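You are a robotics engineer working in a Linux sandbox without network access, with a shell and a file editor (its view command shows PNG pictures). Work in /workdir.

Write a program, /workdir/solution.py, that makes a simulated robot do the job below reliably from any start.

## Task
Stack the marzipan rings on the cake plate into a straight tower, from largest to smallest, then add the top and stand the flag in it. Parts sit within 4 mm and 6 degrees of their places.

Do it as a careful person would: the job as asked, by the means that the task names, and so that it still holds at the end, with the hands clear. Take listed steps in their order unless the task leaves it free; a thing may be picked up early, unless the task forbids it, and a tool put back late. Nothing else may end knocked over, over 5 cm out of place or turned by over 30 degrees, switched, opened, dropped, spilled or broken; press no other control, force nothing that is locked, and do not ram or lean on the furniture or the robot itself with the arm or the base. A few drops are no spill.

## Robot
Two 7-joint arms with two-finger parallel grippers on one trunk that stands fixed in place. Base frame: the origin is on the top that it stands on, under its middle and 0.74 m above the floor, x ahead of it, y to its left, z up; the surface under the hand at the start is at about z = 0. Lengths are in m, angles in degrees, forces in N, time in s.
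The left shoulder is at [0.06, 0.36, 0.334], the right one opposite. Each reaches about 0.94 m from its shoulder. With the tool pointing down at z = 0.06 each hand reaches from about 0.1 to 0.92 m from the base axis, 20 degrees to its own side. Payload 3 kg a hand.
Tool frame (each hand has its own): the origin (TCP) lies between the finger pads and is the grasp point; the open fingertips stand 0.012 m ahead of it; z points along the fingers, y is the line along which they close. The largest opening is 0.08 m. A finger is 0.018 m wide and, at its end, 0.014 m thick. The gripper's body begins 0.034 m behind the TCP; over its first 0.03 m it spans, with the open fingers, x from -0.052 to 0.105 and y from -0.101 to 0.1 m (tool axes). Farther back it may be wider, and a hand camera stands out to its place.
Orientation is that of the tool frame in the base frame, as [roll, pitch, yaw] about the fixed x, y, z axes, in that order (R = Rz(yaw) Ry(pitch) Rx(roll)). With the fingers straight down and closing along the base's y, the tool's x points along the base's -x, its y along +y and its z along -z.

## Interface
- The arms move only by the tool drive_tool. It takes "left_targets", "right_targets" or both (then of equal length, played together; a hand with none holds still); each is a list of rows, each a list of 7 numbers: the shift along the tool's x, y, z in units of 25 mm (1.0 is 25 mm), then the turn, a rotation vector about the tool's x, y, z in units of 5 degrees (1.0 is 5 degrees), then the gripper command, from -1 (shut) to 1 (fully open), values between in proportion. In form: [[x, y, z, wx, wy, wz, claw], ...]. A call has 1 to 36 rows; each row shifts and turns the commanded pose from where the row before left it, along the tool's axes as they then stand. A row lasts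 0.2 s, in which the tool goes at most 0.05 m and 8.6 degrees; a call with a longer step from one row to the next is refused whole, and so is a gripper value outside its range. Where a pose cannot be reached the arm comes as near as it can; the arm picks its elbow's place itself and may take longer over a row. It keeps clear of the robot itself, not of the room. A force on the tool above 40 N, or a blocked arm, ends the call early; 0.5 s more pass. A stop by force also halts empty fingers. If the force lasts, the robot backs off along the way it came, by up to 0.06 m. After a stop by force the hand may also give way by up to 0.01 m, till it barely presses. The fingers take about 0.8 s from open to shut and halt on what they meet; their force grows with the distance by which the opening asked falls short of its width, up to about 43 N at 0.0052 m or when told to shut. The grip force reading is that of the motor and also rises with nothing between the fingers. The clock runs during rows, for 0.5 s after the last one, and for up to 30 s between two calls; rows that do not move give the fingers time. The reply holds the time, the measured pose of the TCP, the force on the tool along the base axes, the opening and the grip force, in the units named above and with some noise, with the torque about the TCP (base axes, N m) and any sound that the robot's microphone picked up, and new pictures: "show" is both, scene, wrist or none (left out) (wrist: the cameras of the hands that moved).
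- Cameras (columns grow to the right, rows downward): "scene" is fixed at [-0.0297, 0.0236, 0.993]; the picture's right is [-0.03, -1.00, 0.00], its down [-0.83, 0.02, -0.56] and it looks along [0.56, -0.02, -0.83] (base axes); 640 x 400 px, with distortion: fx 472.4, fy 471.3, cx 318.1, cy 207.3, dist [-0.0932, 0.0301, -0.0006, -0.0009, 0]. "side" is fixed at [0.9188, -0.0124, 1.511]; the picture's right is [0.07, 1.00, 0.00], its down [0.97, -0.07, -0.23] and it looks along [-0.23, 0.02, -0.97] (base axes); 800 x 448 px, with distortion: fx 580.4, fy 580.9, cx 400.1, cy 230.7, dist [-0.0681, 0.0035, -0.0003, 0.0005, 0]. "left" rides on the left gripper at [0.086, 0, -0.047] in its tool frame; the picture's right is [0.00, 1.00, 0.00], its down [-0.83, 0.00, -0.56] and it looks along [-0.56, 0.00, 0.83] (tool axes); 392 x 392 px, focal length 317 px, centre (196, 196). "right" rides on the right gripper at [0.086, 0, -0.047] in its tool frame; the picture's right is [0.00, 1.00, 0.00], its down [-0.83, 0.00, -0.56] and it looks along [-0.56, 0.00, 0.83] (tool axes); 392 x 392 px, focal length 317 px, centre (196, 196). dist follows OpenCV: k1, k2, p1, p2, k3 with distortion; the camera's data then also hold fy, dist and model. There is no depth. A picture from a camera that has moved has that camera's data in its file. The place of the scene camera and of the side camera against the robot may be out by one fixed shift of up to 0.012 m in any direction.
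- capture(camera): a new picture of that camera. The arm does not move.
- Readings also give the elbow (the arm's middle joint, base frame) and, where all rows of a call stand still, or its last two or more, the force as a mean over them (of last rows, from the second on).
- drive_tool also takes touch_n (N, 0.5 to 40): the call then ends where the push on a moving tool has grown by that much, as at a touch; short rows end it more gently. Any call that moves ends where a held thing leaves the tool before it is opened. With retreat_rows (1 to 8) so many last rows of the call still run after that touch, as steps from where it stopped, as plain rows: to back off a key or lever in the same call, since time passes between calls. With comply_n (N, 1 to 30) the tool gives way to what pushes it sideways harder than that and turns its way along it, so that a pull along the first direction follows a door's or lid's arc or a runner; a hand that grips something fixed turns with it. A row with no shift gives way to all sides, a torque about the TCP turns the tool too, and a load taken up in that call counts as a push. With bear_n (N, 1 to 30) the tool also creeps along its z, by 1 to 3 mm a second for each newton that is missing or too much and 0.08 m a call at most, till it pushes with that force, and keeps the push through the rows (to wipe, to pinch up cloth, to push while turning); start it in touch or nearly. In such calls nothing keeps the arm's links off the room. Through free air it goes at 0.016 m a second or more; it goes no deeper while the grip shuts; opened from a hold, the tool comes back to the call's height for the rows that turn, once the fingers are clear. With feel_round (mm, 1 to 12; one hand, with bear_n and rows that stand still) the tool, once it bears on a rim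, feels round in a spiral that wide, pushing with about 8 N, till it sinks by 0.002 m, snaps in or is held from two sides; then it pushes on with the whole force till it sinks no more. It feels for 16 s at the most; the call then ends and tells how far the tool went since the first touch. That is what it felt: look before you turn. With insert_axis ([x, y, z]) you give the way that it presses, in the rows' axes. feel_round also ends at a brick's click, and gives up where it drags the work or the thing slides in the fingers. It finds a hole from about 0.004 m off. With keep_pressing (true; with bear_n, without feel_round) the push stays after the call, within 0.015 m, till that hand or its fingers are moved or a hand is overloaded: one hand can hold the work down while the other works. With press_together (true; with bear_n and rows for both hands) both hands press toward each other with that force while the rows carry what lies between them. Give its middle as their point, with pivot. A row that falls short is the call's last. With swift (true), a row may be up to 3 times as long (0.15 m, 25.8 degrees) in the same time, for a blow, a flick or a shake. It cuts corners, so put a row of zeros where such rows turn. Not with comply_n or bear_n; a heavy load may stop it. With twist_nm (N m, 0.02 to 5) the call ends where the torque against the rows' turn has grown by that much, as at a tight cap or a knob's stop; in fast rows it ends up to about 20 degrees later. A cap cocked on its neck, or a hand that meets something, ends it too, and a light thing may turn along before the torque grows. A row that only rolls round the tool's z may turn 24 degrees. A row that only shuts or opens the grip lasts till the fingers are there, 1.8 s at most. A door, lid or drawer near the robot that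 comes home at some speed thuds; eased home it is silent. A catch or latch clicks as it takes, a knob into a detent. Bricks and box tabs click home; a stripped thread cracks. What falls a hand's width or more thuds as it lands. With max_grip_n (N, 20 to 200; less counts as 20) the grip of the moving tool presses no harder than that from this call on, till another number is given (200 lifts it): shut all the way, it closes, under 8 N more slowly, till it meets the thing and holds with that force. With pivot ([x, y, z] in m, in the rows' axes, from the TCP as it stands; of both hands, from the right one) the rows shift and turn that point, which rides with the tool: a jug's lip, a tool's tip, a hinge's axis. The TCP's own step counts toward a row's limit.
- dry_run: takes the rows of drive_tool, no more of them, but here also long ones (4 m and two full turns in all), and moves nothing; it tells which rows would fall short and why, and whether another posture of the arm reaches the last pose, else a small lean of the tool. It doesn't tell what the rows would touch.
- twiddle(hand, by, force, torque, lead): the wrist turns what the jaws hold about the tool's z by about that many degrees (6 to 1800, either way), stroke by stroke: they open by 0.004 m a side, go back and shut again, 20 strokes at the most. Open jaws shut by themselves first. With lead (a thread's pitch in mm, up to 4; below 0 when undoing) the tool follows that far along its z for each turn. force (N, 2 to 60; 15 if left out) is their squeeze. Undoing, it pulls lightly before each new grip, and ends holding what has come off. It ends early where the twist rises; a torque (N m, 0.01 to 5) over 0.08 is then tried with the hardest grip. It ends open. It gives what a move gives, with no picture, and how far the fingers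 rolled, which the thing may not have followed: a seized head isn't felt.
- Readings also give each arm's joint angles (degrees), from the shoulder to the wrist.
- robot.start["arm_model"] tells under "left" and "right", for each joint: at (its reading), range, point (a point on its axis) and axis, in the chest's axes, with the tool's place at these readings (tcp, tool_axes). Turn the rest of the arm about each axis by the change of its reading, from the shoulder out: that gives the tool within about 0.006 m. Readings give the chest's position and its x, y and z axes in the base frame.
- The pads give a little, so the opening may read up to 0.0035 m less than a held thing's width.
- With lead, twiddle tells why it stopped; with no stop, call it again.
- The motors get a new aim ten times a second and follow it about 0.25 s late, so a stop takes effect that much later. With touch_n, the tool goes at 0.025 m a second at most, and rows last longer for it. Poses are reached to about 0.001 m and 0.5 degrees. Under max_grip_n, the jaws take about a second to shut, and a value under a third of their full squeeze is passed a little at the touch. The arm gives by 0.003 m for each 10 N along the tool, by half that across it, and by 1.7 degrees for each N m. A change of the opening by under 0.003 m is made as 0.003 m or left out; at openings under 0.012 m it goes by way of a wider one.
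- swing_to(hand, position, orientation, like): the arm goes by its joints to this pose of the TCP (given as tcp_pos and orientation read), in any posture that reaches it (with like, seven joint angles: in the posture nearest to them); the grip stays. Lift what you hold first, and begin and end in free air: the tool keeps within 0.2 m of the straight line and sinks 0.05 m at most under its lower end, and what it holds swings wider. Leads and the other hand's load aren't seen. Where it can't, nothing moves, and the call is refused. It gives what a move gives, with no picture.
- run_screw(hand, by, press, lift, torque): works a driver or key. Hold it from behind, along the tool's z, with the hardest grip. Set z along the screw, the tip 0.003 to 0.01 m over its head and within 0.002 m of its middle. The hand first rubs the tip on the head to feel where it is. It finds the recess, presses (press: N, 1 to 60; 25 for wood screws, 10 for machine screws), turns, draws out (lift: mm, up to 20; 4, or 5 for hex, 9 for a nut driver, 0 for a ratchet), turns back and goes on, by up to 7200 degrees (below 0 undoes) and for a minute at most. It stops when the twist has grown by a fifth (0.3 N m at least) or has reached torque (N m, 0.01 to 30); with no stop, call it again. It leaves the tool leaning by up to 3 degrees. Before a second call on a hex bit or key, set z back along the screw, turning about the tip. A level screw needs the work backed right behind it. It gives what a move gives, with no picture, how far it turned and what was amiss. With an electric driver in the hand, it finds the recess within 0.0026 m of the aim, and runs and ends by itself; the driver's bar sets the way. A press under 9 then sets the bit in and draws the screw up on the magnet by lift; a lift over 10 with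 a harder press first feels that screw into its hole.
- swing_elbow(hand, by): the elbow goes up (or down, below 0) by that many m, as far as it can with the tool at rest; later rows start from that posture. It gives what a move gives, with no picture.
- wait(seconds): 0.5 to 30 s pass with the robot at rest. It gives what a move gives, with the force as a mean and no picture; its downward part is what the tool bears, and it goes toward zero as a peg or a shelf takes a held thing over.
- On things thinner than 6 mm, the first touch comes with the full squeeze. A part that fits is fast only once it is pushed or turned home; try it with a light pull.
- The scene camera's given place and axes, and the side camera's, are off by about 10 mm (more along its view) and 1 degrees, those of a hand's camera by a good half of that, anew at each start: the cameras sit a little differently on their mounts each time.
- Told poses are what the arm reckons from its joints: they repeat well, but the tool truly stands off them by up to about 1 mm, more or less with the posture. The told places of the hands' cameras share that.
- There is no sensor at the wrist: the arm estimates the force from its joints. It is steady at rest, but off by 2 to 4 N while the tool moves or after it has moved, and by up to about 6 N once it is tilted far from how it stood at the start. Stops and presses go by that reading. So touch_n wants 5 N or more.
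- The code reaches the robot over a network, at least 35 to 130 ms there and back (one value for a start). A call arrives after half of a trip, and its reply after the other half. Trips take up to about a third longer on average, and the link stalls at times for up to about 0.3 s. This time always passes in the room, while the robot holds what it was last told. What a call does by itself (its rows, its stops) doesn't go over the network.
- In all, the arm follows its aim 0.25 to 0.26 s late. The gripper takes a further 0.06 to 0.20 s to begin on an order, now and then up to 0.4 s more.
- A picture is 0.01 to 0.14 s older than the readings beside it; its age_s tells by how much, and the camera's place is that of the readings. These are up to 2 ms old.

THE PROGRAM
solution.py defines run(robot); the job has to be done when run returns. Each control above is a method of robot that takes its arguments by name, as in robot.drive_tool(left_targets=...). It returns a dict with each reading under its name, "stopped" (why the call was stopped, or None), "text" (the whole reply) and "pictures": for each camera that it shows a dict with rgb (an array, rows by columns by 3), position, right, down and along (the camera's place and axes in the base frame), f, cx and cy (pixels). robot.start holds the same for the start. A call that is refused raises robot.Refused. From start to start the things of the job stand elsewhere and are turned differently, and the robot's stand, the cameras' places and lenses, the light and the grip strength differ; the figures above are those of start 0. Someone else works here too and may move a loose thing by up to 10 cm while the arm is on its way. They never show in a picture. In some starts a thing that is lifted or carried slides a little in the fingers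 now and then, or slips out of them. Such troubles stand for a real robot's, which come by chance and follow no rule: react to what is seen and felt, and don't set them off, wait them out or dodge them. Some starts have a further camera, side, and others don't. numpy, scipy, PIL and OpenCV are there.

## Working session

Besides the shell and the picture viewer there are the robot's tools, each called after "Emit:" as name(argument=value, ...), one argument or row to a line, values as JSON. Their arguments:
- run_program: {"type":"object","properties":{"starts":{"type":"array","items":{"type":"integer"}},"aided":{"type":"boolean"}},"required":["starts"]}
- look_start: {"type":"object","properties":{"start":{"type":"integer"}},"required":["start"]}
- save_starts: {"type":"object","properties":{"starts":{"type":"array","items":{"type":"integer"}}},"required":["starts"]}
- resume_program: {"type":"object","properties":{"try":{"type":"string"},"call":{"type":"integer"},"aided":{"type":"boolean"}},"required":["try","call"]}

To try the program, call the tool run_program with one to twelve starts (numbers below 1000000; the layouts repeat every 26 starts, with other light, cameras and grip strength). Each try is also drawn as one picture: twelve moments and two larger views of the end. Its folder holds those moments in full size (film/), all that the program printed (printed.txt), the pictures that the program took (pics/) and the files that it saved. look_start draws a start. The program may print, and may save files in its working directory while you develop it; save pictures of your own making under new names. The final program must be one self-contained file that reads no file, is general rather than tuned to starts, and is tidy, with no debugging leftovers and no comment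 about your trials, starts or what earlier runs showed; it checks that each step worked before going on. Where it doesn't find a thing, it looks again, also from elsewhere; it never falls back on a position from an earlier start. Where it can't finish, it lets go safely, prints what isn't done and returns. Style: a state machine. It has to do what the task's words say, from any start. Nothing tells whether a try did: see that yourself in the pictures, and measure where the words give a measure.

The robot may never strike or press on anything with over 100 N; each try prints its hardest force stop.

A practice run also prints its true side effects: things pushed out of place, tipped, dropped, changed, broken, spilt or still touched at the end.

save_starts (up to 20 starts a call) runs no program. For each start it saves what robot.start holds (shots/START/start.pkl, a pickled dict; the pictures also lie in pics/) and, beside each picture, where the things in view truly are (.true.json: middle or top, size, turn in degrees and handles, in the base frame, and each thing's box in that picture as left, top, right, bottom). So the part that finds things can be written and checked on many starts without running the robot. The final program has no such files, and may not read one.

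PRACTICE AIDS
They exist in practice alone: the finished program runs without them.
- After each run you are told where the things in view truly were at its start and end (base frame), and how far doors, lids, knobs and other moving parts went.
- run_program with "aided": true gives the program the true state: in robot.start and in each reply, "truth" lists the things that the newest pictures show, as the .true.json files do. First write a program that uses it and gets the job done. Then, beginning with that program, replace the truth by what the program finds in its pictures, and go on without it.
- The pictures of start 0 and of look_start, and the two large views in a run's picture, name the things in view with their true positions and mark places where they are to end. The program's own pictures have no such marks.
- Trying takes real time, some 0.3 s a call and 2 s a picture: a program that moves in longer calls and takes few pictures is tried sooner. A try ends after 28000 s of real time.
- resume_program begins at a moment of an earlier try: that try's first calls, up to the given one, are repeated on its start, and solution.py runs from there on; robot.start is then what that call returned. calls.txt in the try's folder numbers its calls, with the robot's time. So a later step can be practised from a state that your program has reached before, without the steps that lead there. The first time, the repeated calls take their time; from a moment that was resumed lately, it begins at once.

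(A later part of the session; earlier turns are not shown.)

```bash
cd /workdir/dev; cat p2_vision.py
```

```text
# -------------------------------------------------------------------- vision

CHANNELS = {
    "red": lambda r, g, b: r,
    "green": lambda r, g, b: g,
    "warmth": lambda r, g, b: r - b,
    "white": lambda r, g, b: 3 * r - 2 * b,
    "icing": lambda r, g, b: b / (r + 30),
    "straw": lambda r, g, b: r + g - b,
    "brass": lambda r, g, b: -200 * b / (g + 10),
    "cloth": lambda r, g, b: r - 2 * g + b / 2,
}


# The tool's pose as told, and how it shifts and turns with each of the first six joints.
Posture = namedtuple("Posture", "told screws")


class Picture:
    """A hand camera's picture.  Its pose follows the calibration of that camera."""

    def __init__(self, camera, shot, posture, gap):
        self.camera, self.gap = camera, gap
        axes = Camera.axes_of(shot) @ camera.told.axes.T
        self.posture = Posture(Pose(posture.told.pos, axes), posture.screws)
        self.focal, self.centre = shot["f"], np.array([shot["cx"], shot["cy"]]) - 0.5
        self.rgb = np.asarray(shot["rgb"], dtype=np.float32)
        self.size = np.array(self.rgb.shape[1::-1])
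        self.crusts = {}

    @property
    def tool(self):
        return self.camera.tool(self.posture)

    @property
    def pose(self):
        tool, mount = self.tool, self.camera.mount
        return Pose(tool.world(mount.pos), tool.axes @ mount.axes)

    def project(self, points):
        """Pixels and depths of points."""
        local = self.pose.local(points)
        depth = np.maximum(local[..., 2], 0.01)
        return self.centre + self.focal * local[..., :2] / depth[..., None], depth

    def rays(self, step):
        """Lines of sight through a grid of pixels, by rows and columns."""
        pixels = np.stack(np.meshgrid(*(np.arange(0, n, step) for n in self.size)), axis=-1)
        local = np.dstack([(pixels - self.centre) / self.focal, np.ones(pixels.shape[:2])])
        return local @ self.pose.axes.T

    def channel(self, name, depth):
        """Warmth is red less blue; crust is warmth with the icing lines filled in."""
        if name == "colour":
            return self.rgb
        if name != "crust":
            return np.ascontiguousarray(CHANNELS[name](*np.moveaxis(self.rgb, -1, 0)))
        warmth = self.channel("warmth", depth)
        width = (int(2.5 * MM * self.focal / depth) | 1) + 2
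        if width not in self.crusts:
            disc = cv2.getStructuringElement(cv2.MORPH_ELLIPSE, (width, width))
            self.crusts[width] = cv2.morphologyEx(warmth, cv2.MORPH_CLOSE, disc)
        return self.crusts[width]

    def shows(self, points, border=3):
        """Which points lie inside the picture and clear of the fingers."""
        pixels, depth = self.project(points)
        seen = ((pixels > border) & (pixels < self.size - 1 - border)).all(axis=-1) & (depth > 0.02)
        eye = self.camera.mount.pos
        rays = self.tool.local(points) - eye
        rays[np.abs(rays) < 1e-9] = 1e-9
        margin = self.camera.doubt + 1.5 * MM
        for mirror in ([1, 1, 1], [1, -1, 1]):
            for low, high in finger_boxes(self.gap):
                near = (np.subtract(low, margin) - eye * mirror) / (rays * mirror)
                far = (np.add(high, margin) - eye * mirror) / (rays * mirror)
                seen &= np.minimum(near, far).max(axis=-1) > np.maximum(near, far).min(axis=-1)
        return seen

    def overlooks(self, body):
        """Whether the body is seen steeply enough to be measured."""
        return angle_between(unit(self.pose.pos - body.middle), body.axis) < 50

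    def lines_up(self, one, other):
        """Whether two bodies lie on about the same line of sight."""
        eye = self.pose.pos
        return np.linalg.norm(np.cross(unit(one.middle - eye), other.middle - eye)) < 0.02

    def read(self, image, pixels):
        pixels = pixels.astype(np.float32)
        return cv2.remap(image, pixels[..., 0], pixels[..., 1], cv2.INTER_LINEAR,
                         borderMode=cv2.BORDER_REPLICATE)

    def from_above(self, channel, z, cell):
        """The channel on the level plane at z: (values with NaN where unseen, places)."""
        eye = self.pose.pos
        ahead = self.pose.axes[:, 2]
        depth = (eye[2] - z) / max(-ahead[2], 0.5)
        steps = np.arange(-0.85 * depth, 0.85 * depth, cell)
        places = np.stack(np.meshgrid(steps, steps, [0.0], indexing="ij"), axis=-1)[:, :, 0]
        places += eye + depth * ahead
        places[..., 2] = z
        image = cv2.GaussianBlur(self.channel(channel, depth), (0, 0),
                                 0.4 * cell * self.focal / depth)
        values = self.read(image, self.project(places)[0])
        values[~self.shows(places, 0)] = np.nan
        return values, places


JOINT_SPREAD = 0.2
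TOOL_SPREAD = 0.6


class Camera:
    """A hand camera's mount as told, and twelve errors: the mount's pose and the joints' zeros."""

    def __init__(self, tool, shot):
        self.told = Pose(tool.local(np.array(shot["position"])), tool.axes.T @ self.axes_of(shot))
        self.errors = np.zeros(12)
        self.doubt = 6 * MM

    @property
    def mount(self):
        return Pose(self.told.world(self.errors[:3]), self.told.axes @ rotation(self.errors[3:6]))

    def tool(self, posture):
        shift, spin = (self.errors[6:] @ posture.screws).reshape(2, 3)
        return Pose(posture.told.pos + shift, rotation(spin) @ posture.told.axes)

    @staticmethod
    def stiffness(postures):
        """How firmly the errors are held to zero.  Those of the joints nearly cancel at the tool."""
        spread = np.repeat([10 * MM, np.radians(0.8), np.radians(JOINT_SPREAD)], [3, 3, 6])
        stiffness = np.diag(spread ** -2.0)
        shifts = [posture.screws[:, :3] / (TOOL_SPREAD * MM) for posture in postures]
        stiffness[6:, 6:] += np.mean([shift @ shift.T for shift in shifts], axis=0)
        return stiffness

    @staticmethod
    def axes_of(shot):
        axes = np.stack([shot["right"], shot["down"], shot["along"]], axis=1)
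        return Rotation.from_matrix(axes).as_matrix()


Edges = namedtuple("Edges", "points normals pixels found seen")
EDGE_STEP = 20
EDGE_BLOOM = 0.4


def find_edges(picture, body, others, reach):
    """Search the picture across the body's outlines, up to `reach` to either side."""
    eye, axes = picture.pose
    results = [(np.zeros((0, 3)), np.zeros((0, 2)), np.zeros((0, 2)), np.zeros(0, dtype=bool))]
    total = 0
    for outline, points, normals in body.outlines(eye):
        total += len(points)
        keep = picture.shows(points)
        for other in others:
            if not outline.stark or other.middle[2] > body.middle[2] - 8 * MM:
                keep &= ~other.covers(eye, points + MM * normals, 1.2 * MM)
        if not keep.any():
            continue
        points, normals = points[keep], unit((normals[keep] @ axes)[:, :2])
        pixels, depth = picture.project(points)
        depth = np.median(depth)
        span = max(2.5, reach * picture.focal / depth)
        offsets = np.arange(-round(2 * span) - 3, round(2 * span) + 4) / 2
        lines = pixels[:, None] + offsets[:, None] * normals[:, None]
        along = (normals[:, ::-1] * [1, -1])[:, None]
        image = picture.channel(outline.channel, depth)
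        values = sum(picture.read(image, lines + k * along) for k in (-0.8, 0, 0.8)) / 3
        steps = values[:, :-6] - values[:, 6:]
        sharp = steps + values[:, 2:-4] - values[:, 4:-2]
        if outline.channel == "colour":
            steps, sharp = (np.linalg.norm(v, axis=-1) for v in (steps, sharp))
        offsets = offsets[3:-3]
        peaks = (sharp[:, 1:-1] >= sharp[:, :-2]) & (sharp[:, 1:-1] > sharp[:, 2:])
        liking = peaks * sharp[:, 1:-1] * np.exp(-0.6 * (offsets[1:-1] / span) ** 2)
        rows, best = np.arange(len(points)), liking.argmax(axis=1) + 1
        before, at, after = (sharp[rows, best + k] for k in (-1, 0, 1))
        shift = offsets[best] + 0.25 * (before - after) / np.minimum(before - 2 * at + after, -1e-6)
        found = (liking.max(axis=1) > 0) & (steps[rows, best] > EDGE_STEP)
        results.append((body.frame.local(points), normals,
                        pixels + np.where(found, shift - EDGE_BLOOM, 0)[:, None] * normals, found))
    points, normals, pixels, found = map(np.concatenate, zip(*results))
    return Edges(points, normals, pixels, found, len(points) / total)


def edge_misses(picture, body, edges):
    """Miss of each edge point, in units of its usual scatter, and that unit in pixels."""
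    pixels, depth = picture.project(body.frame.world(edges.points))
    scatter = np.hypot(0.5, 0.3 * MM * picture.focal / depth)
    return ((pixels - edges.pixels) * edges.normals).sum(axis=1) / scatter, scatter


class Match(namedtuple("Match", "body share seen")):
    """`seen` is how much of the outline was in view, `share` how much of that was there."""

    @property
    def merit(self):
        return self.share * min(self.seen / 0.25, 1)

    def good(self, seen=0.35):
        return self.seen >= seen and self.share >= 0.65


def compare(pictures, body, others):
    hits, seen = [], 0
    for picture in pictures:
        edges = find_edges(picture, body, others, 1.5 * MM)
        hits.extend(edges.found & (np.abs(edge_misses(picture, body, edges)[0]) < 2.2))
        seen += edges.seen
    return Match(body, sum(hits) / max(len(hits), 1), seen)


# What is known of a body beforehand: the spreads along three axes of its point at the
# height `pivot`, and of its tilt about these axes.
Belief = namedtuple("Belief", "shift tilt pivot axes", defaults=(0, np.eye(3)))
LEVEL = Belief((0.03, 0.03, 0.5 * MM), (0.3, 0.3, 0.3))
LOOSE = Belief((0.03, 0.03, 6 * MM), (12, 12, 12))
NEARBY = Belief((3 * MM, 3 * MM, MM), (1, 1, 1))
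STACKED = Belief((4 * MM, 4 * MM, 0.3 * MM), (0.2, 0.2, 0.2))
PRESENTED = Belief((4 * MM, 4 * MM, 4 * MM), (8, 8, 8))
STANDING = Belief((MM, MM, 1.5 * MM), (4, 4, 4))
WIDEST = np.array([16, 12, 8, 5, 3, 1.5, 1.5]) * MM
WIDE = np.array([8, 5, 3, 1.5, 1.5]) * MM
NARROW = np.array([4, 2, 1.5]) * MM
SHARED_ERROR = 3


def fit(sightings, beliefs, others=(), reaches=WIDE, camera=None):
    """Move bodies, and calibrate a camera if given, till outlines and edges agree.

    `sightings` are (picture, body) pairs; `beliefs` maps each body to its Belief.
    """
    slots = {body: slice(6 * i, 6 * i + 6) for i, body in enumerate(beliefs)}
    believed = {body: body.copy() for body in beliefs}
    size = 6 * len(beliefs) + (12 if camera else 0)
    for reach in reaches:
        measured = [(picture, body, find_edges(picture, body,
                                               [o for o in others if o is not body], reach))
                    for picture, body in sightings]
        for _ in range(3):
            normal, pull = np.zeros((size, size)), np.zeros(size)
            for picture, body, edges in measured:
                misses, scatter = edge_misses(picture, body, edges)
                points = body.frame.world(edges.points)
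                local = picture.pose.local(points)
                across = (edges.normals * local[:, :2]).sum(axis=1) / local[:, 2]
                slope = np.column_stack([edges.normals, -across])
                slope *= (picture.focal / local[:, 2] / scatter)[:, None]
                in_base = slope @ picture.pose.axes.T
                rows = np.zeros((len(points), size))
                rows[:, slots[body]] = np.hstack([in_base, np.cross(points - body.pos, in_base)])
                if camera:
                    told, screws = picture.posture
                    by_tool = np.hstack([in_base, np.cross(points - told.pos, in_base)])
                    rows[:, -12:] = -np.hstack([slope, np.cross(local, slope), by_tool @ screws.T])
                weights = edges.found / (1 + (misses * MM / reach) ** 2) / SHARED_ERROR ** 2
                normal += rows.T @ (rows * weights[:, None])
                pull -= rows.T @ (misses * weights)
            for body, belief in beliefs.items():
                axes = np.kron(np.eye(2), belief.axes)
                spread = np.concatenate([belief.shift, np.radians(belief.tilt)])
                lever = np.eye(6)
                lever[:3, 3:] = np.cross(belief.pivot * body.axis, np.eye(3))
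                stiffness = lever.T @ axes @ np.diag(spread ** -2.0) @ axes.T @ lever
                drift = np.concatenate([body.pos - believed[body].pos,
                                        np.cross(believed[body].axis, body.axis)])
                normal[slots[body], slots[body]] += stiffness
                pull[slots[body]] -= stiffness @ drift
            if camera:
                stiffness = camera.stiffness([picture.posture for picture, _ in sightings])
                normal[-12:, -12:] += stiffness
                pull[-12:] -= stiffness @ camera.errors
            step = np.linalg.solve(normal, pull)
            for body, slot in slots.items():
                body.pos = body.pos + step[slot][:3]
                body.axis = rotation(step[slot][3:]) @ body.axis
            if camera:
                camera.errors = camera.errors + step[-12:]


def match(pictures, guess, belief, others, reaches=WIDE):
    body = guess.copy()
    fit([(picture, body) for picture in pictures], {body: belief}, others, reaches)
    return compare(pictures, body, others)


def best_match(pictures, guesses, belief, others, reaches=WIDE):
    """Fit from one guess after another, till one of them leaves no doubt."""
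    best = None
    for guess in guesses:
        found = match(pictures, guess, belief, others, reaches)
        if not best or found.merit > best.merit + 0.04:
            best = found
        if best.share > 0.88:
            break
    return best


def match_loose(pictures, guess, others):
    """Fit a part that may lean.  The smaller it is, the farther it leans over an edge."""
    shape = guess.shape
    if shape is FLAG:
        guesses = [guess.upright(guess.pos).swung(0.07 * hinge, 0) for hinge in spokes(6)]
        return best_match(pictures, [guess, *guesses], STANDING, others)
    found = match(pictures, guess, LOOSE, others)
    if found.share > 0.8 or shape.radius > 0.035:
        return found
    lower = guess.upright(guess.middle - UP * (shape.height / 2 + 4 * MM))
    guesses = [lower.swung(hinge * 9 * MM / shape.radius, shape.height / 2) for hinge in spokes(6)]
    return best_match(pictures, [found.body, *guesses], LOOSE, others, WIDEST[1:])


def match_holder(pictures, guess):
    guesses = [guess.upright(guess.pos + out * radius)
               for radius in (0.011, 0.022) for out in spokes(round(radius / 0.0018))]
    return best_match(pictures, [guess, *guesses], LEVEL, ())


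def match_held(picture, load, pivot, others):
    """Fit the top or the flag, which may have slid or swung in the fingers since the grip."""
    body = load.carried(TOOL, picture.tool)
    belief = Belief((0.7 * MM, 0.7 * MM, 3 * MM), (0.7, 0.7, 1), pivot, picture.tool.axes)
    found = match([picture], body, belief, others, WIDE[1:])
    if body.shape is TOP and found.share > 0.75:
        return found
    guesses = [body.swung(np.radians(swing) * picture.tool.axes[:, 1], pivot)
               for swing in sorted(range(-40, 41, 4), key=abs)]
    return best_match([picture], guesses, belief._replace(tilt=(0.7, 3, 1)), others, WIDE[1:])


class Imprint:
    """A ring's icing as seen when it is gripped, to follow it in the fingers.

    A slide is six numbers: a shift and a rotation vector in the tool frame.
    """

    SPREAD = np.array([5 * MM, 2 * MM, 5 * MM, 0.1, 0.2, 0.07])
    SLIDES = np.array(list(product(np.arange(-9, 10, 1.5) * MM, [0], np.arange(-3, 13, 1.5) * MM,
                                   np.arange(-3, 4) * 0.07, np.arange(-4, 5) * 0.09, [0])))

    def __init__(self, picture, load):
        self.body, self.slide = load, np.zeros(6)
        body = load.carried(TOOL, picture.tool)
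        rays = picture.rays(3)
        points, hit = body.struck(picture.pose.pos, rays.reshape(-1, 3))
        hit = (hit & picture.shows(points)).reshape(rays.shape[:2]).astype(np.uint8)
        inner = cv2.erode(hit, np.ones((5, 5))).ravel() > 0
        self.points = picture.tool.local(points[inner])
        self.looks = [self.sample(picture, image, self.slide, self.points)
                      for image in self.images(picture)]

    @staticmethod
    def images(picture):
        image = picture.channel("icing", 1)
        return [cv2.GaussianBlur(image, (0, 0), blur) for blur in (3, 1)]

    @staticmethod
    def sample(picture, image, slides, points):
        """The image at the points after each slide, with mean 0 and spread 1."""
        moved = points @ np.swapaxes(rotation(slides[..., 3:]), -1, -2) + slides[..., None, :3]
        pixels = picture.project(picture.tool.world(moved))[0]
        values = map_coordinates(image, [pixels[..., 1], pixels[..., 0]], order=1, mode="nearest")
        values -= values.mean(axis=-1, keepdims=True)
        return values / (values.std(axis=-1, keepdims=True) + 1e-6)

    def follow(self, picture):
        """The part as it now lies in the tool frame, or None if it is not recognised."""
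        images = self.images(picture)
        seen = np.flatnonzero(picture.shows(picture.tool.world(self.points), 0))

        def refine(slide):
            for image, look in zip(images, self.looks):
                def misses(scaled):
                    values = self.sample(picture, image, scaled * self.SPREAD, self.points[seen])
                    return np.concatenate([np.tanh(values - look[seen]) / 2, scaled])

                slide = least_squares(misses, slide / self.SPREAD, diff_step=1e-3,
                                      xtol=1e-3).x * self.SPREAD
            values = self.sample(picture, images[1], slide, self.points[seen])
            return np.mean(values * self.looks[1][seen]), slide

        likeness, slide = refine(self.slide)
        if likeness < 0.85:
            few = seen[::len(seen) // 300 + 1]
            rough = self.sample(picture, images[0], self.SLIDES, self.points[few]) @ self.looks[0][few]
            likeness, slide = max([(likeness, slide), *map(refine, self.SLIDES[np.argsort(-rough)[:6]])],
                                  key=lambda result: result[0])
        self.likeness = likeness
        if likeness < 0.6:
            return None
        self.slide = slide
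        return self.body.carried(TOOL, Pose(slide[:3], rotation(slide[3:])))


def likely_places(picture, shape, z, count):
    """Places on the level z where the picture looks most like the shape."""
    probe, cell = shape.probe, 2.5 * MM
    values, places = picture.from_above(probe.channel, z + probe.height, cell)
    rim = int(max(probe.lows) / cell) + 2
    padded = np.pad(values, rim, constant_values=np.nan)

    def shifted(offset):
        row, column = rim + np.round(offset[:2] / cell).astype(int)
        return padded[row:row + values.shape[0], column:column + values.shape[1]]

    score = np.zeros_like(values)
    for out in spokes(24):
        low = np.max([shifted(out * radius) for radius in probe.lows], axis=0)
        score += np.nan_to_num(np.clip(shifted(out * probe.high) - low, -20, 70)) / 24
    score = cv2.GaussianBlur(score, (0, 0), 1)
    peaks = np.argwhere((score == cv2.dilate(score, np.ones((9, 9)))) & (score > 14))
    peaks = sorted(map(tuple, peaks), key=lambda peak: -score[peak])
    return [places[peak] - UP * probe.height for peak in peaks[:count]]


def iced(picture, ring):
    """Whether the ring shows its iced face.  Its underside is plain."""
    radii = ring.shape.radius - np.arange(5, 12, 2) * MM
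    points = ring.frame.world(radii[:, None, None] * spokes(300) + 15 * MM * UP)
    values = picture.read(picture.channel("icing", 1), picture.project(points)[0])
    return np.ptp(np.percentile(values[picture.shows(points)], [50, 95])) > 0.13


def cloth_share(pictures, flag, direction):
    """Share of a cloth flying in this direction that shows red in the pictures."""
    points = flag.cloth_points(direction)
    red = []
    for picture in pictures:
        pixels = picture.project(points)[0][None]
        values = picture.read(picture.channel("cloth", 1), pixels)[0]
        red.extend(values[picture.shows(points)] > 40)
    return sum(red) / max(len(red), len(points))


def fly_cloth(pictures, flag):
    """Turn the flag's cloth to where the pictures show it; return how much of it they show."""
    directions = spokes(36) @ flag.frame.axes.T
    shares = np.array([cloth_share(pictures, flag, direction) for direction in directions])
    best = np.argmax(shares + (np.roll(shares, 1) + np.roll(shares, -1)) / 2)
    flag.side = directions[best]
    return shares[best]


BOARD_HEIGHT = 11.2 * MM
# The board's corners, measured from the flag holder, which is a part of it.
BOARD = (np.array([-0.295, -0.481]), np.array([0.045, 0.379]))


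def board_contrast(picture, board):
    """How clearly the picture shows the edges of a dark board at this pose."""
    corners = np.column_stack([box_corners(*BOARD)[[0, 1, 3, 2]], np.zeros(4)])
    sides = np.roll(corners, -1, axis=0) - corners
    rim = corners + np.linspace(0.05, 0.95, 25)[:, None, None] * sides
    outward = 9 * MM * unit(np.cross(UP, sides))
    inside, outside = (board.world(rim + k * outward).reshape(-1, 3) for k in (-1, 1))
    inner, outer = (picture.read(picture.rgb, picture.project(points)[0][None])[0]
                    for points in (inside, outside))
    steps = np.minimum(np.linalg.norm(outer - inner, axis=1), 60)
    steps = steps[picture.shows(inside) & picture.shows(outside)]
    return steps.sum() / max(len(steps), 30)


def stray_marzipan(picture, bodies, board):
    """Votes by pixel: for marzipan over the board that is none of the bodies, against all else."""
    marzipan = (picture.channel("icing", 1) < 0.5) & (picture.channel("warmth", 1) > 20)
    marzipan = cv2.morphologyEx(marzipan.astype(np.uint8), cv2.MORPH_CLOSE, np.ones((5, 5))) > 0
    marzipan = marzipan[::2, ::2]
    eye, rays = picture.pose.pos, picture.rays(2).reshape(-1, 3)
    ground = eye + rays * (BOARD_HEIGHT - eye[2]) / np.minimum(rays[:, 2:], -0.01)
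    plain = picture.shows(eye + 0.2 * rays)
    for body in bodies:
        plain &= ~body.covers(eye, eye + rays, 2.5 * MM)
    over_board = box_distance(board.local(ground)[:, :2], *BOARD) < -5 * MM
    votes = plain * np.where(marzipan.ravel(), over_board, -2.0)
    return cv2.pyrUp(votes.reshape(marzipan.shape))


def find_tumbled(pictures, shape, bodies, board, near):
    """Find a part that lies any way up, by trying poses against its silhouettes."""
    maps = [stray_marzipan(picture, bodies, board) for picture in pictures]

    def votes(points):
        return np.mean([picture.read(stray, picture.project(points)[0])
                        for picture, stray in zip(pictures, maps)], axis=0)

    random = np.random.default_rng(0)
    cloud = near + random.uniform([-0.2, -0.2, 0], [0.2, 0.2, 0.25], (800, 800, 3))
    cloud = cloud[votes(cloud) > 0.3]
    if len(cloud) < 30:
        return None
    core = np.concatenate([spokes(12) @ turn("z", 7.5 * k) * (shape.radius - inset * MM) + z * MM * UP
                           for k, (inset, z) in enumerate(product((3, 15), (-5, 5)))])
    spins = Rotation.random(20000, random).as_matrix()
    middles = random.choice(cloud, len(spins)) - spins @ core[0]
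    for scale in 0.7 ** np.arange(9):
        scores = votes(middles[:, None] + core @ spins.swapaxes(1, 2)).mean(axis=1)
        best = np.argsort(-scores)[:100]
        middle, axis = middles[best[0]], spins[best[0], :, 2]
        middles = middles[best].repeat(30, axis=0) + random.normal(0, 8 * MM * scale, (3000, 3))
        spins = rotation(random.normal(0, 0.25 * scale, (3000, 3))) @ spins[best].repeat(30, axis=0)
    axis = np.copysign(1, axis @ (UP + 0.2 * unit(middle - near))) * axis
    DEV("tumbled", np.round(middle, 3), np.round(axis, 2), round(scores.max(), 2), len(cloud))
    return Body(shape, middle - 8 * MM * axis, axis) if scores.max() > 0.2 else None
```

```bash
cd /workdir; ls runs | tail -12; cat /tmp/log.sh; cut -c1-330 runs/030_start74/dev.txt | grep -v "^   \[" | head -50; cat dev/sub.py; cat dev/common.py
```

```text
026_start76
027_start64
027_start75
027_start77
027_start78
027_start79
027_start80
027_start81
027_start82
028_start74
029_start74
030_start74
#!/bin/bash
# log.sh RUN [from] [count]
sed 's/cpu=//; s/ q=\[[^]]*\]//; s/mm ring//g; s/F=\[[^]]*\] //' /workdir/runs/$1/dev.txt | tail -n +${2:-1} | head -${3:-50} | cut -c1-${4:-230}
tumbled [0.534 0.034 0.033] [0.15 0.3  0.94] 0.79 3010
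survey 145 mm ring [-0.3 -0.3] 0.81 0.8
survey 135 mm ring [-1.2 -0.1] 0.68 0.14
survey 125 mm ring [-0.3  0.4] 0.86 0.16
survey 115 mm ring [0.2 0.6] 0.66 0.16
survey 105 mm ring [0.  0.9] 0.75 0.18
survey 95 mm ring [-1.4  0. ] 0.79 0.17
survey 85 mm ring [ 0.4 -0. ] 0.92 1.54
share at grip 0.95 0.29 [-1.5  0.1  1.3]
presented 0.8 1.85 [-0.  -3.8  1.3] [-0.032  0.001 -0.019]
share at grip 0.67 0.29 [ 0.   0.6 -2.2]
imprint 0.803 [ 0. -0. -0.] [-0.1 -0.3  0.2]
imprint 0.803 [ 0.   0.1 -0. ] [-0.  -0.2  0.2]
75 mm ring: 3.3 mm and 0.0 degrees off
share at grip 0.86 0.09 [-0.7  0.7 -0.1]
imprint 0.998 [-0.  -0.   0.1] [-0.2 -0.2 -0. ]
imprint 0.997 [-0.  -0.   0.1] [-0.2 -0.2  0.1]
75 mm ring: 3.9 mm and 0.0 degrees off
share at grip 0.89 0.11 [-1.1  0.5 -0.1]
imprint 0.998 [ 0. -0. -0.] [-0.1 -0.1 -0.1]
imprint 0.997 [ 0.  -0.1  0.1] [-0.3 -0.1 -0.1]
75 mm ring: 2.6 mm and 0.0 degrees off
share at grip 0.89 0.11 [-0.4  0.2 -0. ]
imprint 0.997 [-0.2  0.1  0. ] [-0.1 -0.3 -0.1]
imprint 0.998 [-0.2  0.   0.1] [ 0.  -0.2 -0.1]
75 mm ring: 3.6 mm and 0.0 degrees off
share at grip 0.88 0.1 [-0.9  0.4 -0.1]
imprint 0.995 [ 0.   0.  -0.1] [-0.  -0.1 -0. ]
imprint 0.997 [ 0. -0. -0.] [ 0.  -0.  -0.1]
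75 mm ring: in place, 2.9 mm and 0.0 degrees off
left mount [-2.   0.7  3.7] [ 0.24 -0.72  0.11  0.    0.    0.    0.    0.    0.  ]
right mount [-3.7 -5.1 -2.1] [-0.15  0.05  0.62  0.    0.    0.    0.    0.    0.  ]
def sub(f,pairs):
    f='/workdir/dev/'+f
    s=open(f).read()
    for a,b in pairs:
        assert s.count(a)==1,(f,a,s.count(a))
        s=s.replace(a,b)
    open(f,'w').write(s)
import sys,pickle,time; sys.path.insert(0,'/workdir/dev')
from sheet import sheet
import glob
src=''.join(open(f).read() for f in sorted(glob.glob('/workdir/dev/p[0-9]_*.py')))
exec(compile(src,'sol','exec'))
np.set_printoptions(precision=2,suppress=True,linewidth=200)
def tool_of(r,h): return Pose(np.array(r[h+'_tcp_pos']),Rotation.from_euler('xyz',r[h+'_orientation'],degrees=True).as_matrix())
def posture_of(st,r,h):
    ro=R(); ro.start=st; H=Hand(ro,h); H.note(r); return H.posture
def errors_of(snap,h,cam):
    if 'errors' in snap: return snap['errors'][h].copy()
    m=Pose(*snap['mounts'][h]); return np.r_[cam.told.local(m.pos),Rotation.from_matrix(cam.told.axes.T@m.axes).as_rotvec(),np.zeros(6)]
def load(run):
    st,log=pickle.load(open(f'/workdir/runs/{run}/log.pkl','rb'))
    cams={h:Camera(tool_of(st,h),st['pictures'][h]) for h in('left','right')}
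    P=[]
    for tag,r in log:
        for h,s in r['pictures'].items():
            if h in cams and h+'_tcp_pos' in r:
                p=Picture(cams[h],s,posture_of(st,r,h),r[h+'_finger_gap']); p.tag=tag; p.hand=h; p.truth=r.get('truth'); P.append(p)
    return st,cams,P
def tbody(o):
    n=o['name']; c=np.array(o['centre'])
    sh=RINGS[round((.145-o['size'][0])/.01)] if n=='marzipan ring' else TOP if 'top' in n else PLATE if 'plate' in n else FLAG if 'flag' in n else None
    if sh is None: return None
    if sh is FLAG: c=c-.02*np.array([np.cos(np.radians(o['yaw'])),np.sin(np.radians(o['yaw'])),0])
    b=Body(sh,c-UP*sh.height/2); b.ttilt=o['tilt']; return b
def tbodies(T): return {b.shape:b for b in map(tbody,T) if b}
def draw(p,bodies,others=(),sc=2):
    im=cv2.resize(p.rgb[...,::-1].astype('u1'),None,fx=sc,fy=sc,interpolation=cv2.INTER_CUBIC)
    for b in bodies:
        e=find_edges(p,b,[o for o in others if o is not b],1.5*MM); ok=e.found&(abs(edge_misses(p,b,e)[0])<2.2)
        for u,k in zip(p.project(b.frame.world(e.points))[0],ok):
            cv2.circle(im,tuple(int(a) for a in (u+.5)*sc*8-4),9,(0,255,0) if k else (255,0,255),-1,cv2.LINE_AA,3)
    return im
def mount(c): return np.r_[c.errors[:3]*1000,np.degrees(c.errors[3:])]

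def use_mounts(cams):
    M=pickle.load(open('/workdir/v/mounts.pkl','rb'))
    for c in cams.values():
        k=tuple(np.round(c.told.pos,7))
        if k in M: c.mount=Pose(*M[k]); c.doubt=MM

import json,os
def load_pics(run):
    """pictures of a run without a log, from its pics folder"""
    s=int(run.split('start')[1]); d=f'/workdir/runs/{run}/pics'
    def shot(f):
        j=json.load(open(f[:-3]+'json')); j['rgb']=cv2.imread(f)[...,::-1]; return j
    st=pickle.load(open(f'/workdir/shots/{s}/start.pkl','rb')) if os.path.exists(f'/workdir/shots/{s}/start.pkl') else None
    cams={h:Camera(tool_of(st,h),st['pictures'][h]) for h in('left','right')}
    P=[]
    for f in sorted(glob.glob(d+'/*.png'),key=lambda f:int(os.path.basename(f).split('_')[0])):
        n,h=os.path.basename(f)[:-4].split('_')
        if h in cams and int(n)>0:
            j=shot(f); c=cams[h]; ax=Camera.axes_of(j)@c.told.axes.T
            p=Picture(c,j,np.array(j['position'])-ax@c.told.pos,0.08); p.hand=h; p.n=int(n); P.append(p)
    return st,cams,P
def start_truth(s):
    T={}
    for f in glob.glob(f'/workdir/shots/{s}/pics/*.true.json'):
        d=json.load(open(f)); d=d if isinstance(d,list) else d.get('things',d)
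        for o in d: T[(o['name'],round(o['size'][0],3))]=o
    return list(T.values())
class R: pass
def new_job(st):
    r=R(); r.start=st; return Job(r)
def snaps(run):
    """pictures by call number, each with the camera mount and the beliefs of that moment"""
    st,log=pickle.load(open(f'/workdir/runs/{run}/log.pkl','rb'))
    out={}
    for k,(tag,r) in enumerate(log):
        for h,s in r['pictures'].items():
            if h in ('left','right') and h+'_tcp_pos' in r:
                cam=Camera(tool_of(st,h),st['pictures'][h]); nx=log[min(k+1,len(log)-1)][1]['snap']
                cam.errors=errors_of(nx,h,cam); cam.doubt=MM
                p=Picture(cam,s,posture_of(st,r,h),r[h+'_finger_gap']); p.tag=tag; p.hand=h; p.truth=r.get('truth')
                S={x.name:x for x in ORDER+[PLATE,HOLDER]}
                p.before={S[n]:Body(S[n],a,b) for n,a,b in r['snap']['bodies']}
                p.after={S[n]:Body(S[n],a,b) for n,a,b in nx['bodies']}
                l=r['snap']['load']; p.load=l and Body(S[l[0]],l[1],l[2])
                out[r['snap']['n']]=p
    return out
def grid(ims,name,cols=3):
    ims=list(ims)
    while len(ims)%cols: ims.append(ims[0]*0)
    cv2.imwrite(f'/workdir/v/{name}.png',np.vstack([np.hstack(ims[i:i+cols]) for i in range(0,len(ims),cols)]))
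def oval(pics,body,others):
    """level fit with an extra stretch: returns pos, mean radius error, ovality amplitude and direction"""
    b=match(pics,body,LEVEL,others,NARROW).body
    E=[find_edges(p,b,others,3.5*MM) for p in pics]
    def res(x):
        out=[]
        for p,e in zip(pics,E):
            q=e.points.copy(); a=np.arctan2(q[:,1],q[:,0]); r=np.hypot(q[:,0],q[:,1])
            q[:,:2]*=(1+(x[2]+x[3]*np.cos(2*a)+x[4]*np.sin(2*a))*MM/b.shape.radius)[:,None]
            px,_=p.project(b.pos+q+np.array([x[0],x[1],0])*MM)
            out.append(((px-e.pixels)*e.normals).sum(1)[e.found])
        return np.concatenate(out)
    r=least_squares(res,np.zeros(5),loss='cauchy',f_scale=.7); x=r.x
    return f'pos {np.round(b.pos[:2]*1000+x[:2],1)} dr {x[2]:.2f} oval {np.hypot(x[3],x[4]):.2f} short dir {(np.degrees(np.arctan2(x[4],x[3]))/2+90)%180:.0f} med {np.median(abs(r.fun)):.2f}'
def board_yaw(st,log):
    for T in [st.get('truth')]+[r.get('truth') for _,r in log]:
        for o in T or []:
            if 'board' in o['name']: return o['yaw']-90
    return 0.
def job_at(st,log,p,after=True):
    job=new_job(st); B={k:b.copy() for k,b in (p.after if after else p.before).items()}
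    job.plate,job.holder=B.pop(PLATE),B.pop(HOLDER); job.board=Pose(job.holder.pos,turn('z',board_yaw(st,log)))
    if FLAG in B: B[FLAG].side=job.board.axes[:,1]
    job.loose=B
    for s in ORDER[:-1]:
        if s in B and apart(B[s].pos,job.plate.pos)<.01 and abs(B[s].pos[2]-job.plate.pos[2]-PLATE_FLOOR-.017*len(job.tower))<.005: job.tower.append(B.pop(s))
        else: break
    job.sound=len(job.tower); job.loose=B; job.uncalibrated=[]; job.plate_found=True
    return job
```

```bash
cd /workdir; grep "^   \[" runs/030_start74/dev.txt | sed -e 's/F=\[[^]]*\]//' -e 's/q=\[[^]]*\]//' -e 's/cpu=[0-9.]* //' | cut -c1-260 | sed -n 8,62p
```

```text
   [123] t=301.0 survey/look/travel 75 mm ring r 14 p=[0.4176, -0.1854, 0.236] o=[-179.9, 18.0, -114.6]  gap=0.0801 0.0  
   [124] t=303.6 survey/look/travel 75 mm ring r 10 p=[0.5076, -0.1928, 0.2363] o=[179.8, 17.9, -75.2]  gap=0.0801 0.0  
   [125] t=307.1 survey/look/travel 75 mm ring r 14 p=[0.6023, -0.1004, 0.2363] o=[-179.7, 18.0, -15.0]  gap=0.0801 0.0  
   [126] t=314.5 inspect/look/use/travel 75 mm ring r 28 p=[0.6606, -0.4595, 0.334] o=[179.8, -0.1, 179.9]  gap=0.0801 0.1  
   [127] t=318.9 inspect/look/travel 75 mm ring l 19 p=[0.5509, 0.0605, 0.1567] o=[-179.8, 0.0, 60.3]  gap=0.0801 0.2  
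   [128] t=321.1 inspect/travel 75 mm ring l 6 p=[0.5197, 0.0646, 0.0838] o=[179.6, 21.4, 59.8]  gap=0.0343 0.0  
   [129] t=324.2 grasp/take 75 mm ring l 12 p=[0.5108, 0.0492, 0.041] o=[-179.6, 20.1, 60.1]  gap=0.0343 0.1  
   [130] t=326.0 grasp/take 75 mm ring l 3 p=[0.5108, 0.0492, 0.041] o=[-179.6, 20.2, 60.1]  gap=0.0174 14.5  
   [131] t=327.5 grasp 75 mm ring l 5 p=[0.5139, 0.0542, 0.0752] o=[-179.6, 20.1, 60.1]  gap=0.0174 13.4   held true [ 0.2 27.8 11.7] tilt 161 est [ 0.  28.   6.5]
   [132] t=332.8 turn_over/travel 75 mm ring l 23 p=[0.5607, 0.0138, 0.3999] o=[-90.7, 44.9, 179.3]  gap=0.0172 13.0   held true [ 0.2 27.7 14.9] tilt 91 est [ 0.  28.   6.5]
   [133] t=338.5 turn_over 75 mm ring r 22 p=[0.6003, -0.123, 0.3598] o=[89.8, 50.2, 179.8]  gap=0.0281 0.1   held true [ 0.1 27.7 14.9] tilt 91 est [ 0.  28.   6.5]
   [134] t=340.1 turn_over 75 mm ring r 5 p=[0.6017, -0.0481, 0.3618] o=[89.1, 50.2, 179.0]  gap=0.0281 0.1   held true [ 0.1 27.7 15. ] tilt 91 est [ 0.  28.   6.5]
   [135] t=342.9 turn_over/take 75 mm ring r 11 p=[0.602, -0.0074, 0.3634] o=[87.0, 52.2, 175.6]  gap=0.0281 0.1   held true [ 0.1 27.7 14.8] tilt 91 est [ 0.  28.   6.5]
   [136] t=344.7 turn_over/take 75 mm ring r 3 p=[0.6007, -0.0068, 0.3649] o=[87.2, 52.0, 176.1]  gap=0.0172 12.4   held true [ 0.2 27.2 14.5] tilt 91 est [ 0.  28.   6.5]
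   [138] t=346.6 turn_over 75 mm ring l 3 p=[0.5624, 0.0144, 0.3986] o=[-90.2, 45.0, 179.9]  gap=0.0247 0.1   held true [ 0.7 24.3  6.2] tilt 91 est [ 0.  28.   6.5]
   [139] t=352.1 turn_over 75 mm ring l 25 p=[0.6598, 0.4589, 0.3352] o=[179.9, -0.3, 179.7]  gap=0.0247 0.0   held true [ 0.7 24.3  6.2] tilt 91 est [ 0.  28.   6.5]
   [140] t=355.9 carry/travel 75 mm ring r 16 p=[0.4973, -0.0807, 0.2105] o=[-179.9, -0.1, -124.1]  gap=0.0174 13.1   held true [ 0.9 23.9  6.5] tilt 1 est [ 0.  28.   6.5]
   [141] t=359.0 set_down/put 75 mm ring r 6 p=[0.4971, -0.0803, 0.1671] o=[-179.9, -0.1, -124.1]  gap=0.0174 13.3   held true [ 1.6 24.4  6.1] tilt 1 est [-0.1 28.   6.4]
   [142] t=361.4 set_down/put/shift_load 75 mm ring r 4 p=[0.4965, -0.0807, 0.1566] o=[-179.9, -0.1, -124.1]  gap=0.0174 13.2   held true [ 1.  24.1  6.6] tilt 1 est [-0.1 28.1  6.5]
   [143] t=362.8 set_down/put/let_go 75 mm ring r 3 p=[0.4965, -0.0807, 0.1565] o=[-179.9, -0.1, -124.1]  gap=0.0304 0.1  
   [144] t=364.3 set_down/put/let_go 75 mm ring r 5 p=[0.4967, -0.0812, 0.1916] o=[-179.9, -0.1, -124.1]  gap=0.0304 0.1  
   [145] t=366.1 verify/look/travel 75 mm ring r 6 p=[0.4565, -0.0905, 0.2762] o=[-179.9, 0.0, -124.1]  gap=0.0801 0.0  
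   [146] t=369.7 verify/look/travel 75 mm ring r 14 p=[0.4955, -0.0864, 0.2742] o=[179.6, 0.1, -44.3]  gap=0.0801 0.1  
   [147] t=373.8 inspect/look/travel 75 mm ring r 15 p=[0.4566, -0.0901, 0.2744] o=[179.9, 0.4, -129.7]  gap=0.0801 0.1  
   [148] t=376.2 inspect/travel 75 mm ring r 5 p=[0.5003, -0.0818, 0.2013] o=[179.9, -0.3, -119.9]  gap=0.0382 0.1  
   [149] t=379.0 grasp/take 75 mm ring r 11 p=[0.4999, -0.0824, 0.1561] o=[-179.9, 0.1, -119.9]  gap=0.0341 0.1  
   [150] t=380.8 grasp/take 75 mm ring r 3 p=[0.4999, -0.0824, 0.156] o=[-179.9, 0.1, -120.0]  gap=0.0172 12.3   MOVED 75 mm ring [ 0.476 -0.068  0.15 ]->[ 0.478 -0.071  0.15 ] tilt 0
   [152] t=382.5 grasp 75 mm ring r 5 p=[0.4998, -0.0823, 0.1914] o=[-179.9, 0.1, -120.0]  gap=0.0172 12.1   held true [ 1.1 24.5  6.4] tilt 0 est [ 0.  28.   6.5]
   [153] t=383.9 carry/travel 75 mm ring r 4 p=[0.498, -0.0787, 0.2116] o=[-179.8, 0.2, -120.0]  gap=0.0172 11.8   held true [ 1.8 24.4  6.5] tilt 0 est [ 0.  28.   6.5]
   [154] t=385.9 set_down/put 75 mm ring r 6 p=[0.4976, -0.0786, 0.1669] o=[180.0, -0.3, -120.0]  gap=0.0172 12.2   held true [ 0.7 24.5  6.9] tilt 0 est [-0.  28.   6.5]
   [155] t=387.3 set_down/put/shift_load 75 mm ring r 4 p=[0.4982, -0.0791, 0.1573] o=[180.0, -0.3, -120.0]  gap=0.0172 12.9   held true [ 1.  23.9  6.3] tilt 0 est [-0.1 28.   6.5]
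   [156] t=388.6 set_down/put/let_go 75 mm ring r 3 p=[0.4982, -0.0792, 0.1572] o=[180.0, -0.3, -120.0]  gap=0.0302 0.0  
   [157] t=390.2 set_down/put/let_go 75 mm ring r 5 p=[0.4983, -0.0784, 0.1919] o=[180.0, -0.3, -120.0]  gap=0.0302 0.0  
   [158] t=392.0 verify/look/travel 75 mm ring r 6 p=[0.4581, -0.0919, 0.2748] o=[-179.9, -0.1, -120.0]  gap=0.0801 0.0  
   [159] t=395.5 verify/look/travel 75 mm ring r 14 p=[0.4973, -0.0846, 0.2752] o=[-179.9, 0.1, -40.3]  gap=0.0801 0.1  
   [160] t=399.8 inspect/look/travel 75 mm ring r 15 p=[0.4566, -0.0916, 0.2746] o=[180.0, 0.2, -129.7]  gap=0.0801 0.1  
   [161] t=402.1 inspect/travel 75 mm ring r 5 p=[0.5002, -0.0821, 0.2006] o=[-179.9, 0.1, -120.0]  gap=0.0452 0.1  
   [162] t=405.0 grasp/take 75 mm ring r 11 p=[0.5005, -0.0817, 0.1567] o=[180.0, 0.1, -120.0]  gap=0.0343 0.1  
   [163] t=406.8 grasp/take 75 mm ring r 3 p=[0.5006, -0.0818, 0.1566] o=[179.8, 0.2, -120.0]  gap=0.0174 12.6   MOVED 75 mm ring [ 0.477 -0.068  0.15 ]->[ 0.48 -0.07  0.15] tilt 0
   [165] t=408.5 grasp 75 mm ring r 5 p=[0.5004, -0.0822, 0.1913] o=[179.7, 0.2, -120.0]  gap=0.0174 12.4   held true [ 0.2 24.6  7.4] tilt 0 est [ 0.  28.   6.5]
   [166] t=409.9 carry/travel 75 mm ring r 4 p=[0.4977, -0.0788, 0.2121] o=[-179.9, -0.3, -120.0]  gap=0.0174 12.3   held true [ 0.1 23.8  7.1] tilt 1 est [ 0.  28.   6.5]
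   [167] t=411.7 set_down/put 75 mm ring r 6 p=[0.4982, -0.0787, 0.1673] o=[-179.8, 0.0, -120.0]  gap=0.0174 12.7   held true [ 0.5 24.2  7.2] tilt 0 est [ 0.  28.   6.4]
   [168] t=413.1 set_down/put/shift_load 75 mm ring r 4 p=[0.4984, -0.0785, 0.157] o=[-179.8, 0.1, -120.0]  gap=0.0174 12.1   held true [ 0.8 24.3  6.9] tilt 0 est [ 0.  28.   6.5]
   [169] t=414.5 set_down/put/let_go 75 mm ring r 3 p=[0.4984, -0.0785, 0.157] o=[-179.8, 0.1, -120.0]  gap=0.0304 0.0  
   [170] t=416.0 set_down/put/let_go 75 mm ring r 5 p=[0.4981, -0.0783, 0.1919] o=[-179.8, 0.0, -120.0]  gap=0.0304 0.1  
   [171] t=417.9 verify/look/travel 75 mm ring r 6 p=[0.458, -0.091, 0.275] o=[179.8, 0.1, -120.1]  gap=0.0801 0.0  
   [172] t=421.4 verify/look/travel 75 mm ring r 14 p=[0.4976, -0.0847, 0.2752] o=[179.7, -0.1, -40.2]  gap=0.0801 0.1  
   [173] t=425.3 inspect/look/travel 75 mm ring r 13 p=[0.4661, -0.0949, 0.2737] o=[-179.9, 0.3, -110.1]  gap=0.0801 0.1  
   [174] t=427.7 inspect/travel 75 mm ring r 5 p=[0.5028, -0.0757, 0.202] o=[179.8, 0.0, -109.9]  gap=0.0348 0.1  
   [175] t=430.8 grasp/take 75 mm ring r 12 p=[0.5033, -0.0759, 0.1565] o=[179.8, 0.0, -109.9]  gap=0.0341 0.0  
   [176] t=432.8 grasp/take 75 mm ring r 3 p=[0.5033, -0.0759, 0.1565] o=[179.9, 0.0, -109.9]  gap=0.0174 13.0   MOVED 75 mm ring [ 0.477 -0.066  0.15 ]->[ 0.48  -0.067  0.15 ] tilt 0
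   [178] t=434.5 grasp 75 mm ring r 5 p=[0.5029, -0.0756, 0.1918] o=[179.9, 0.1, -109.9]  gap=0.0174 12.7   held true [-0.3 24.4  6.8] tilt 0 est [-0.  28.   6.5]
   [179] t=435.9 carry/travel 75 mm ring r 4 p=[0.5002, -0.0745, 0.2114] o=[-179.7, -0.2, -109.9]  gap=0.0174 12.5   held true [-0.5 23.8  7.3] tilt 1 est [-0.  28.   6.5]
   [180] t=437.7 set_down/put 75 mm ring r 6 p=[0.5004, -0.074, 0.1671] o=[-179.7, -0.2, -109.9]  gap=0.0174 12.6   held true [ 0.1 23.8  7. ] tilt 1 est [-0.2 28.1  6.5]
   [181] t=439.1 set_down/put/shift_load 75 mm ring r 4 p=[0.5002, -0.0749, 0.1573] o=[-179.7, -0.2, -109.9]  gap=0.0174 12.7   held true [-0.8 23.9  7.2] tilt 1 est [-0.2 28.   6.6]
```

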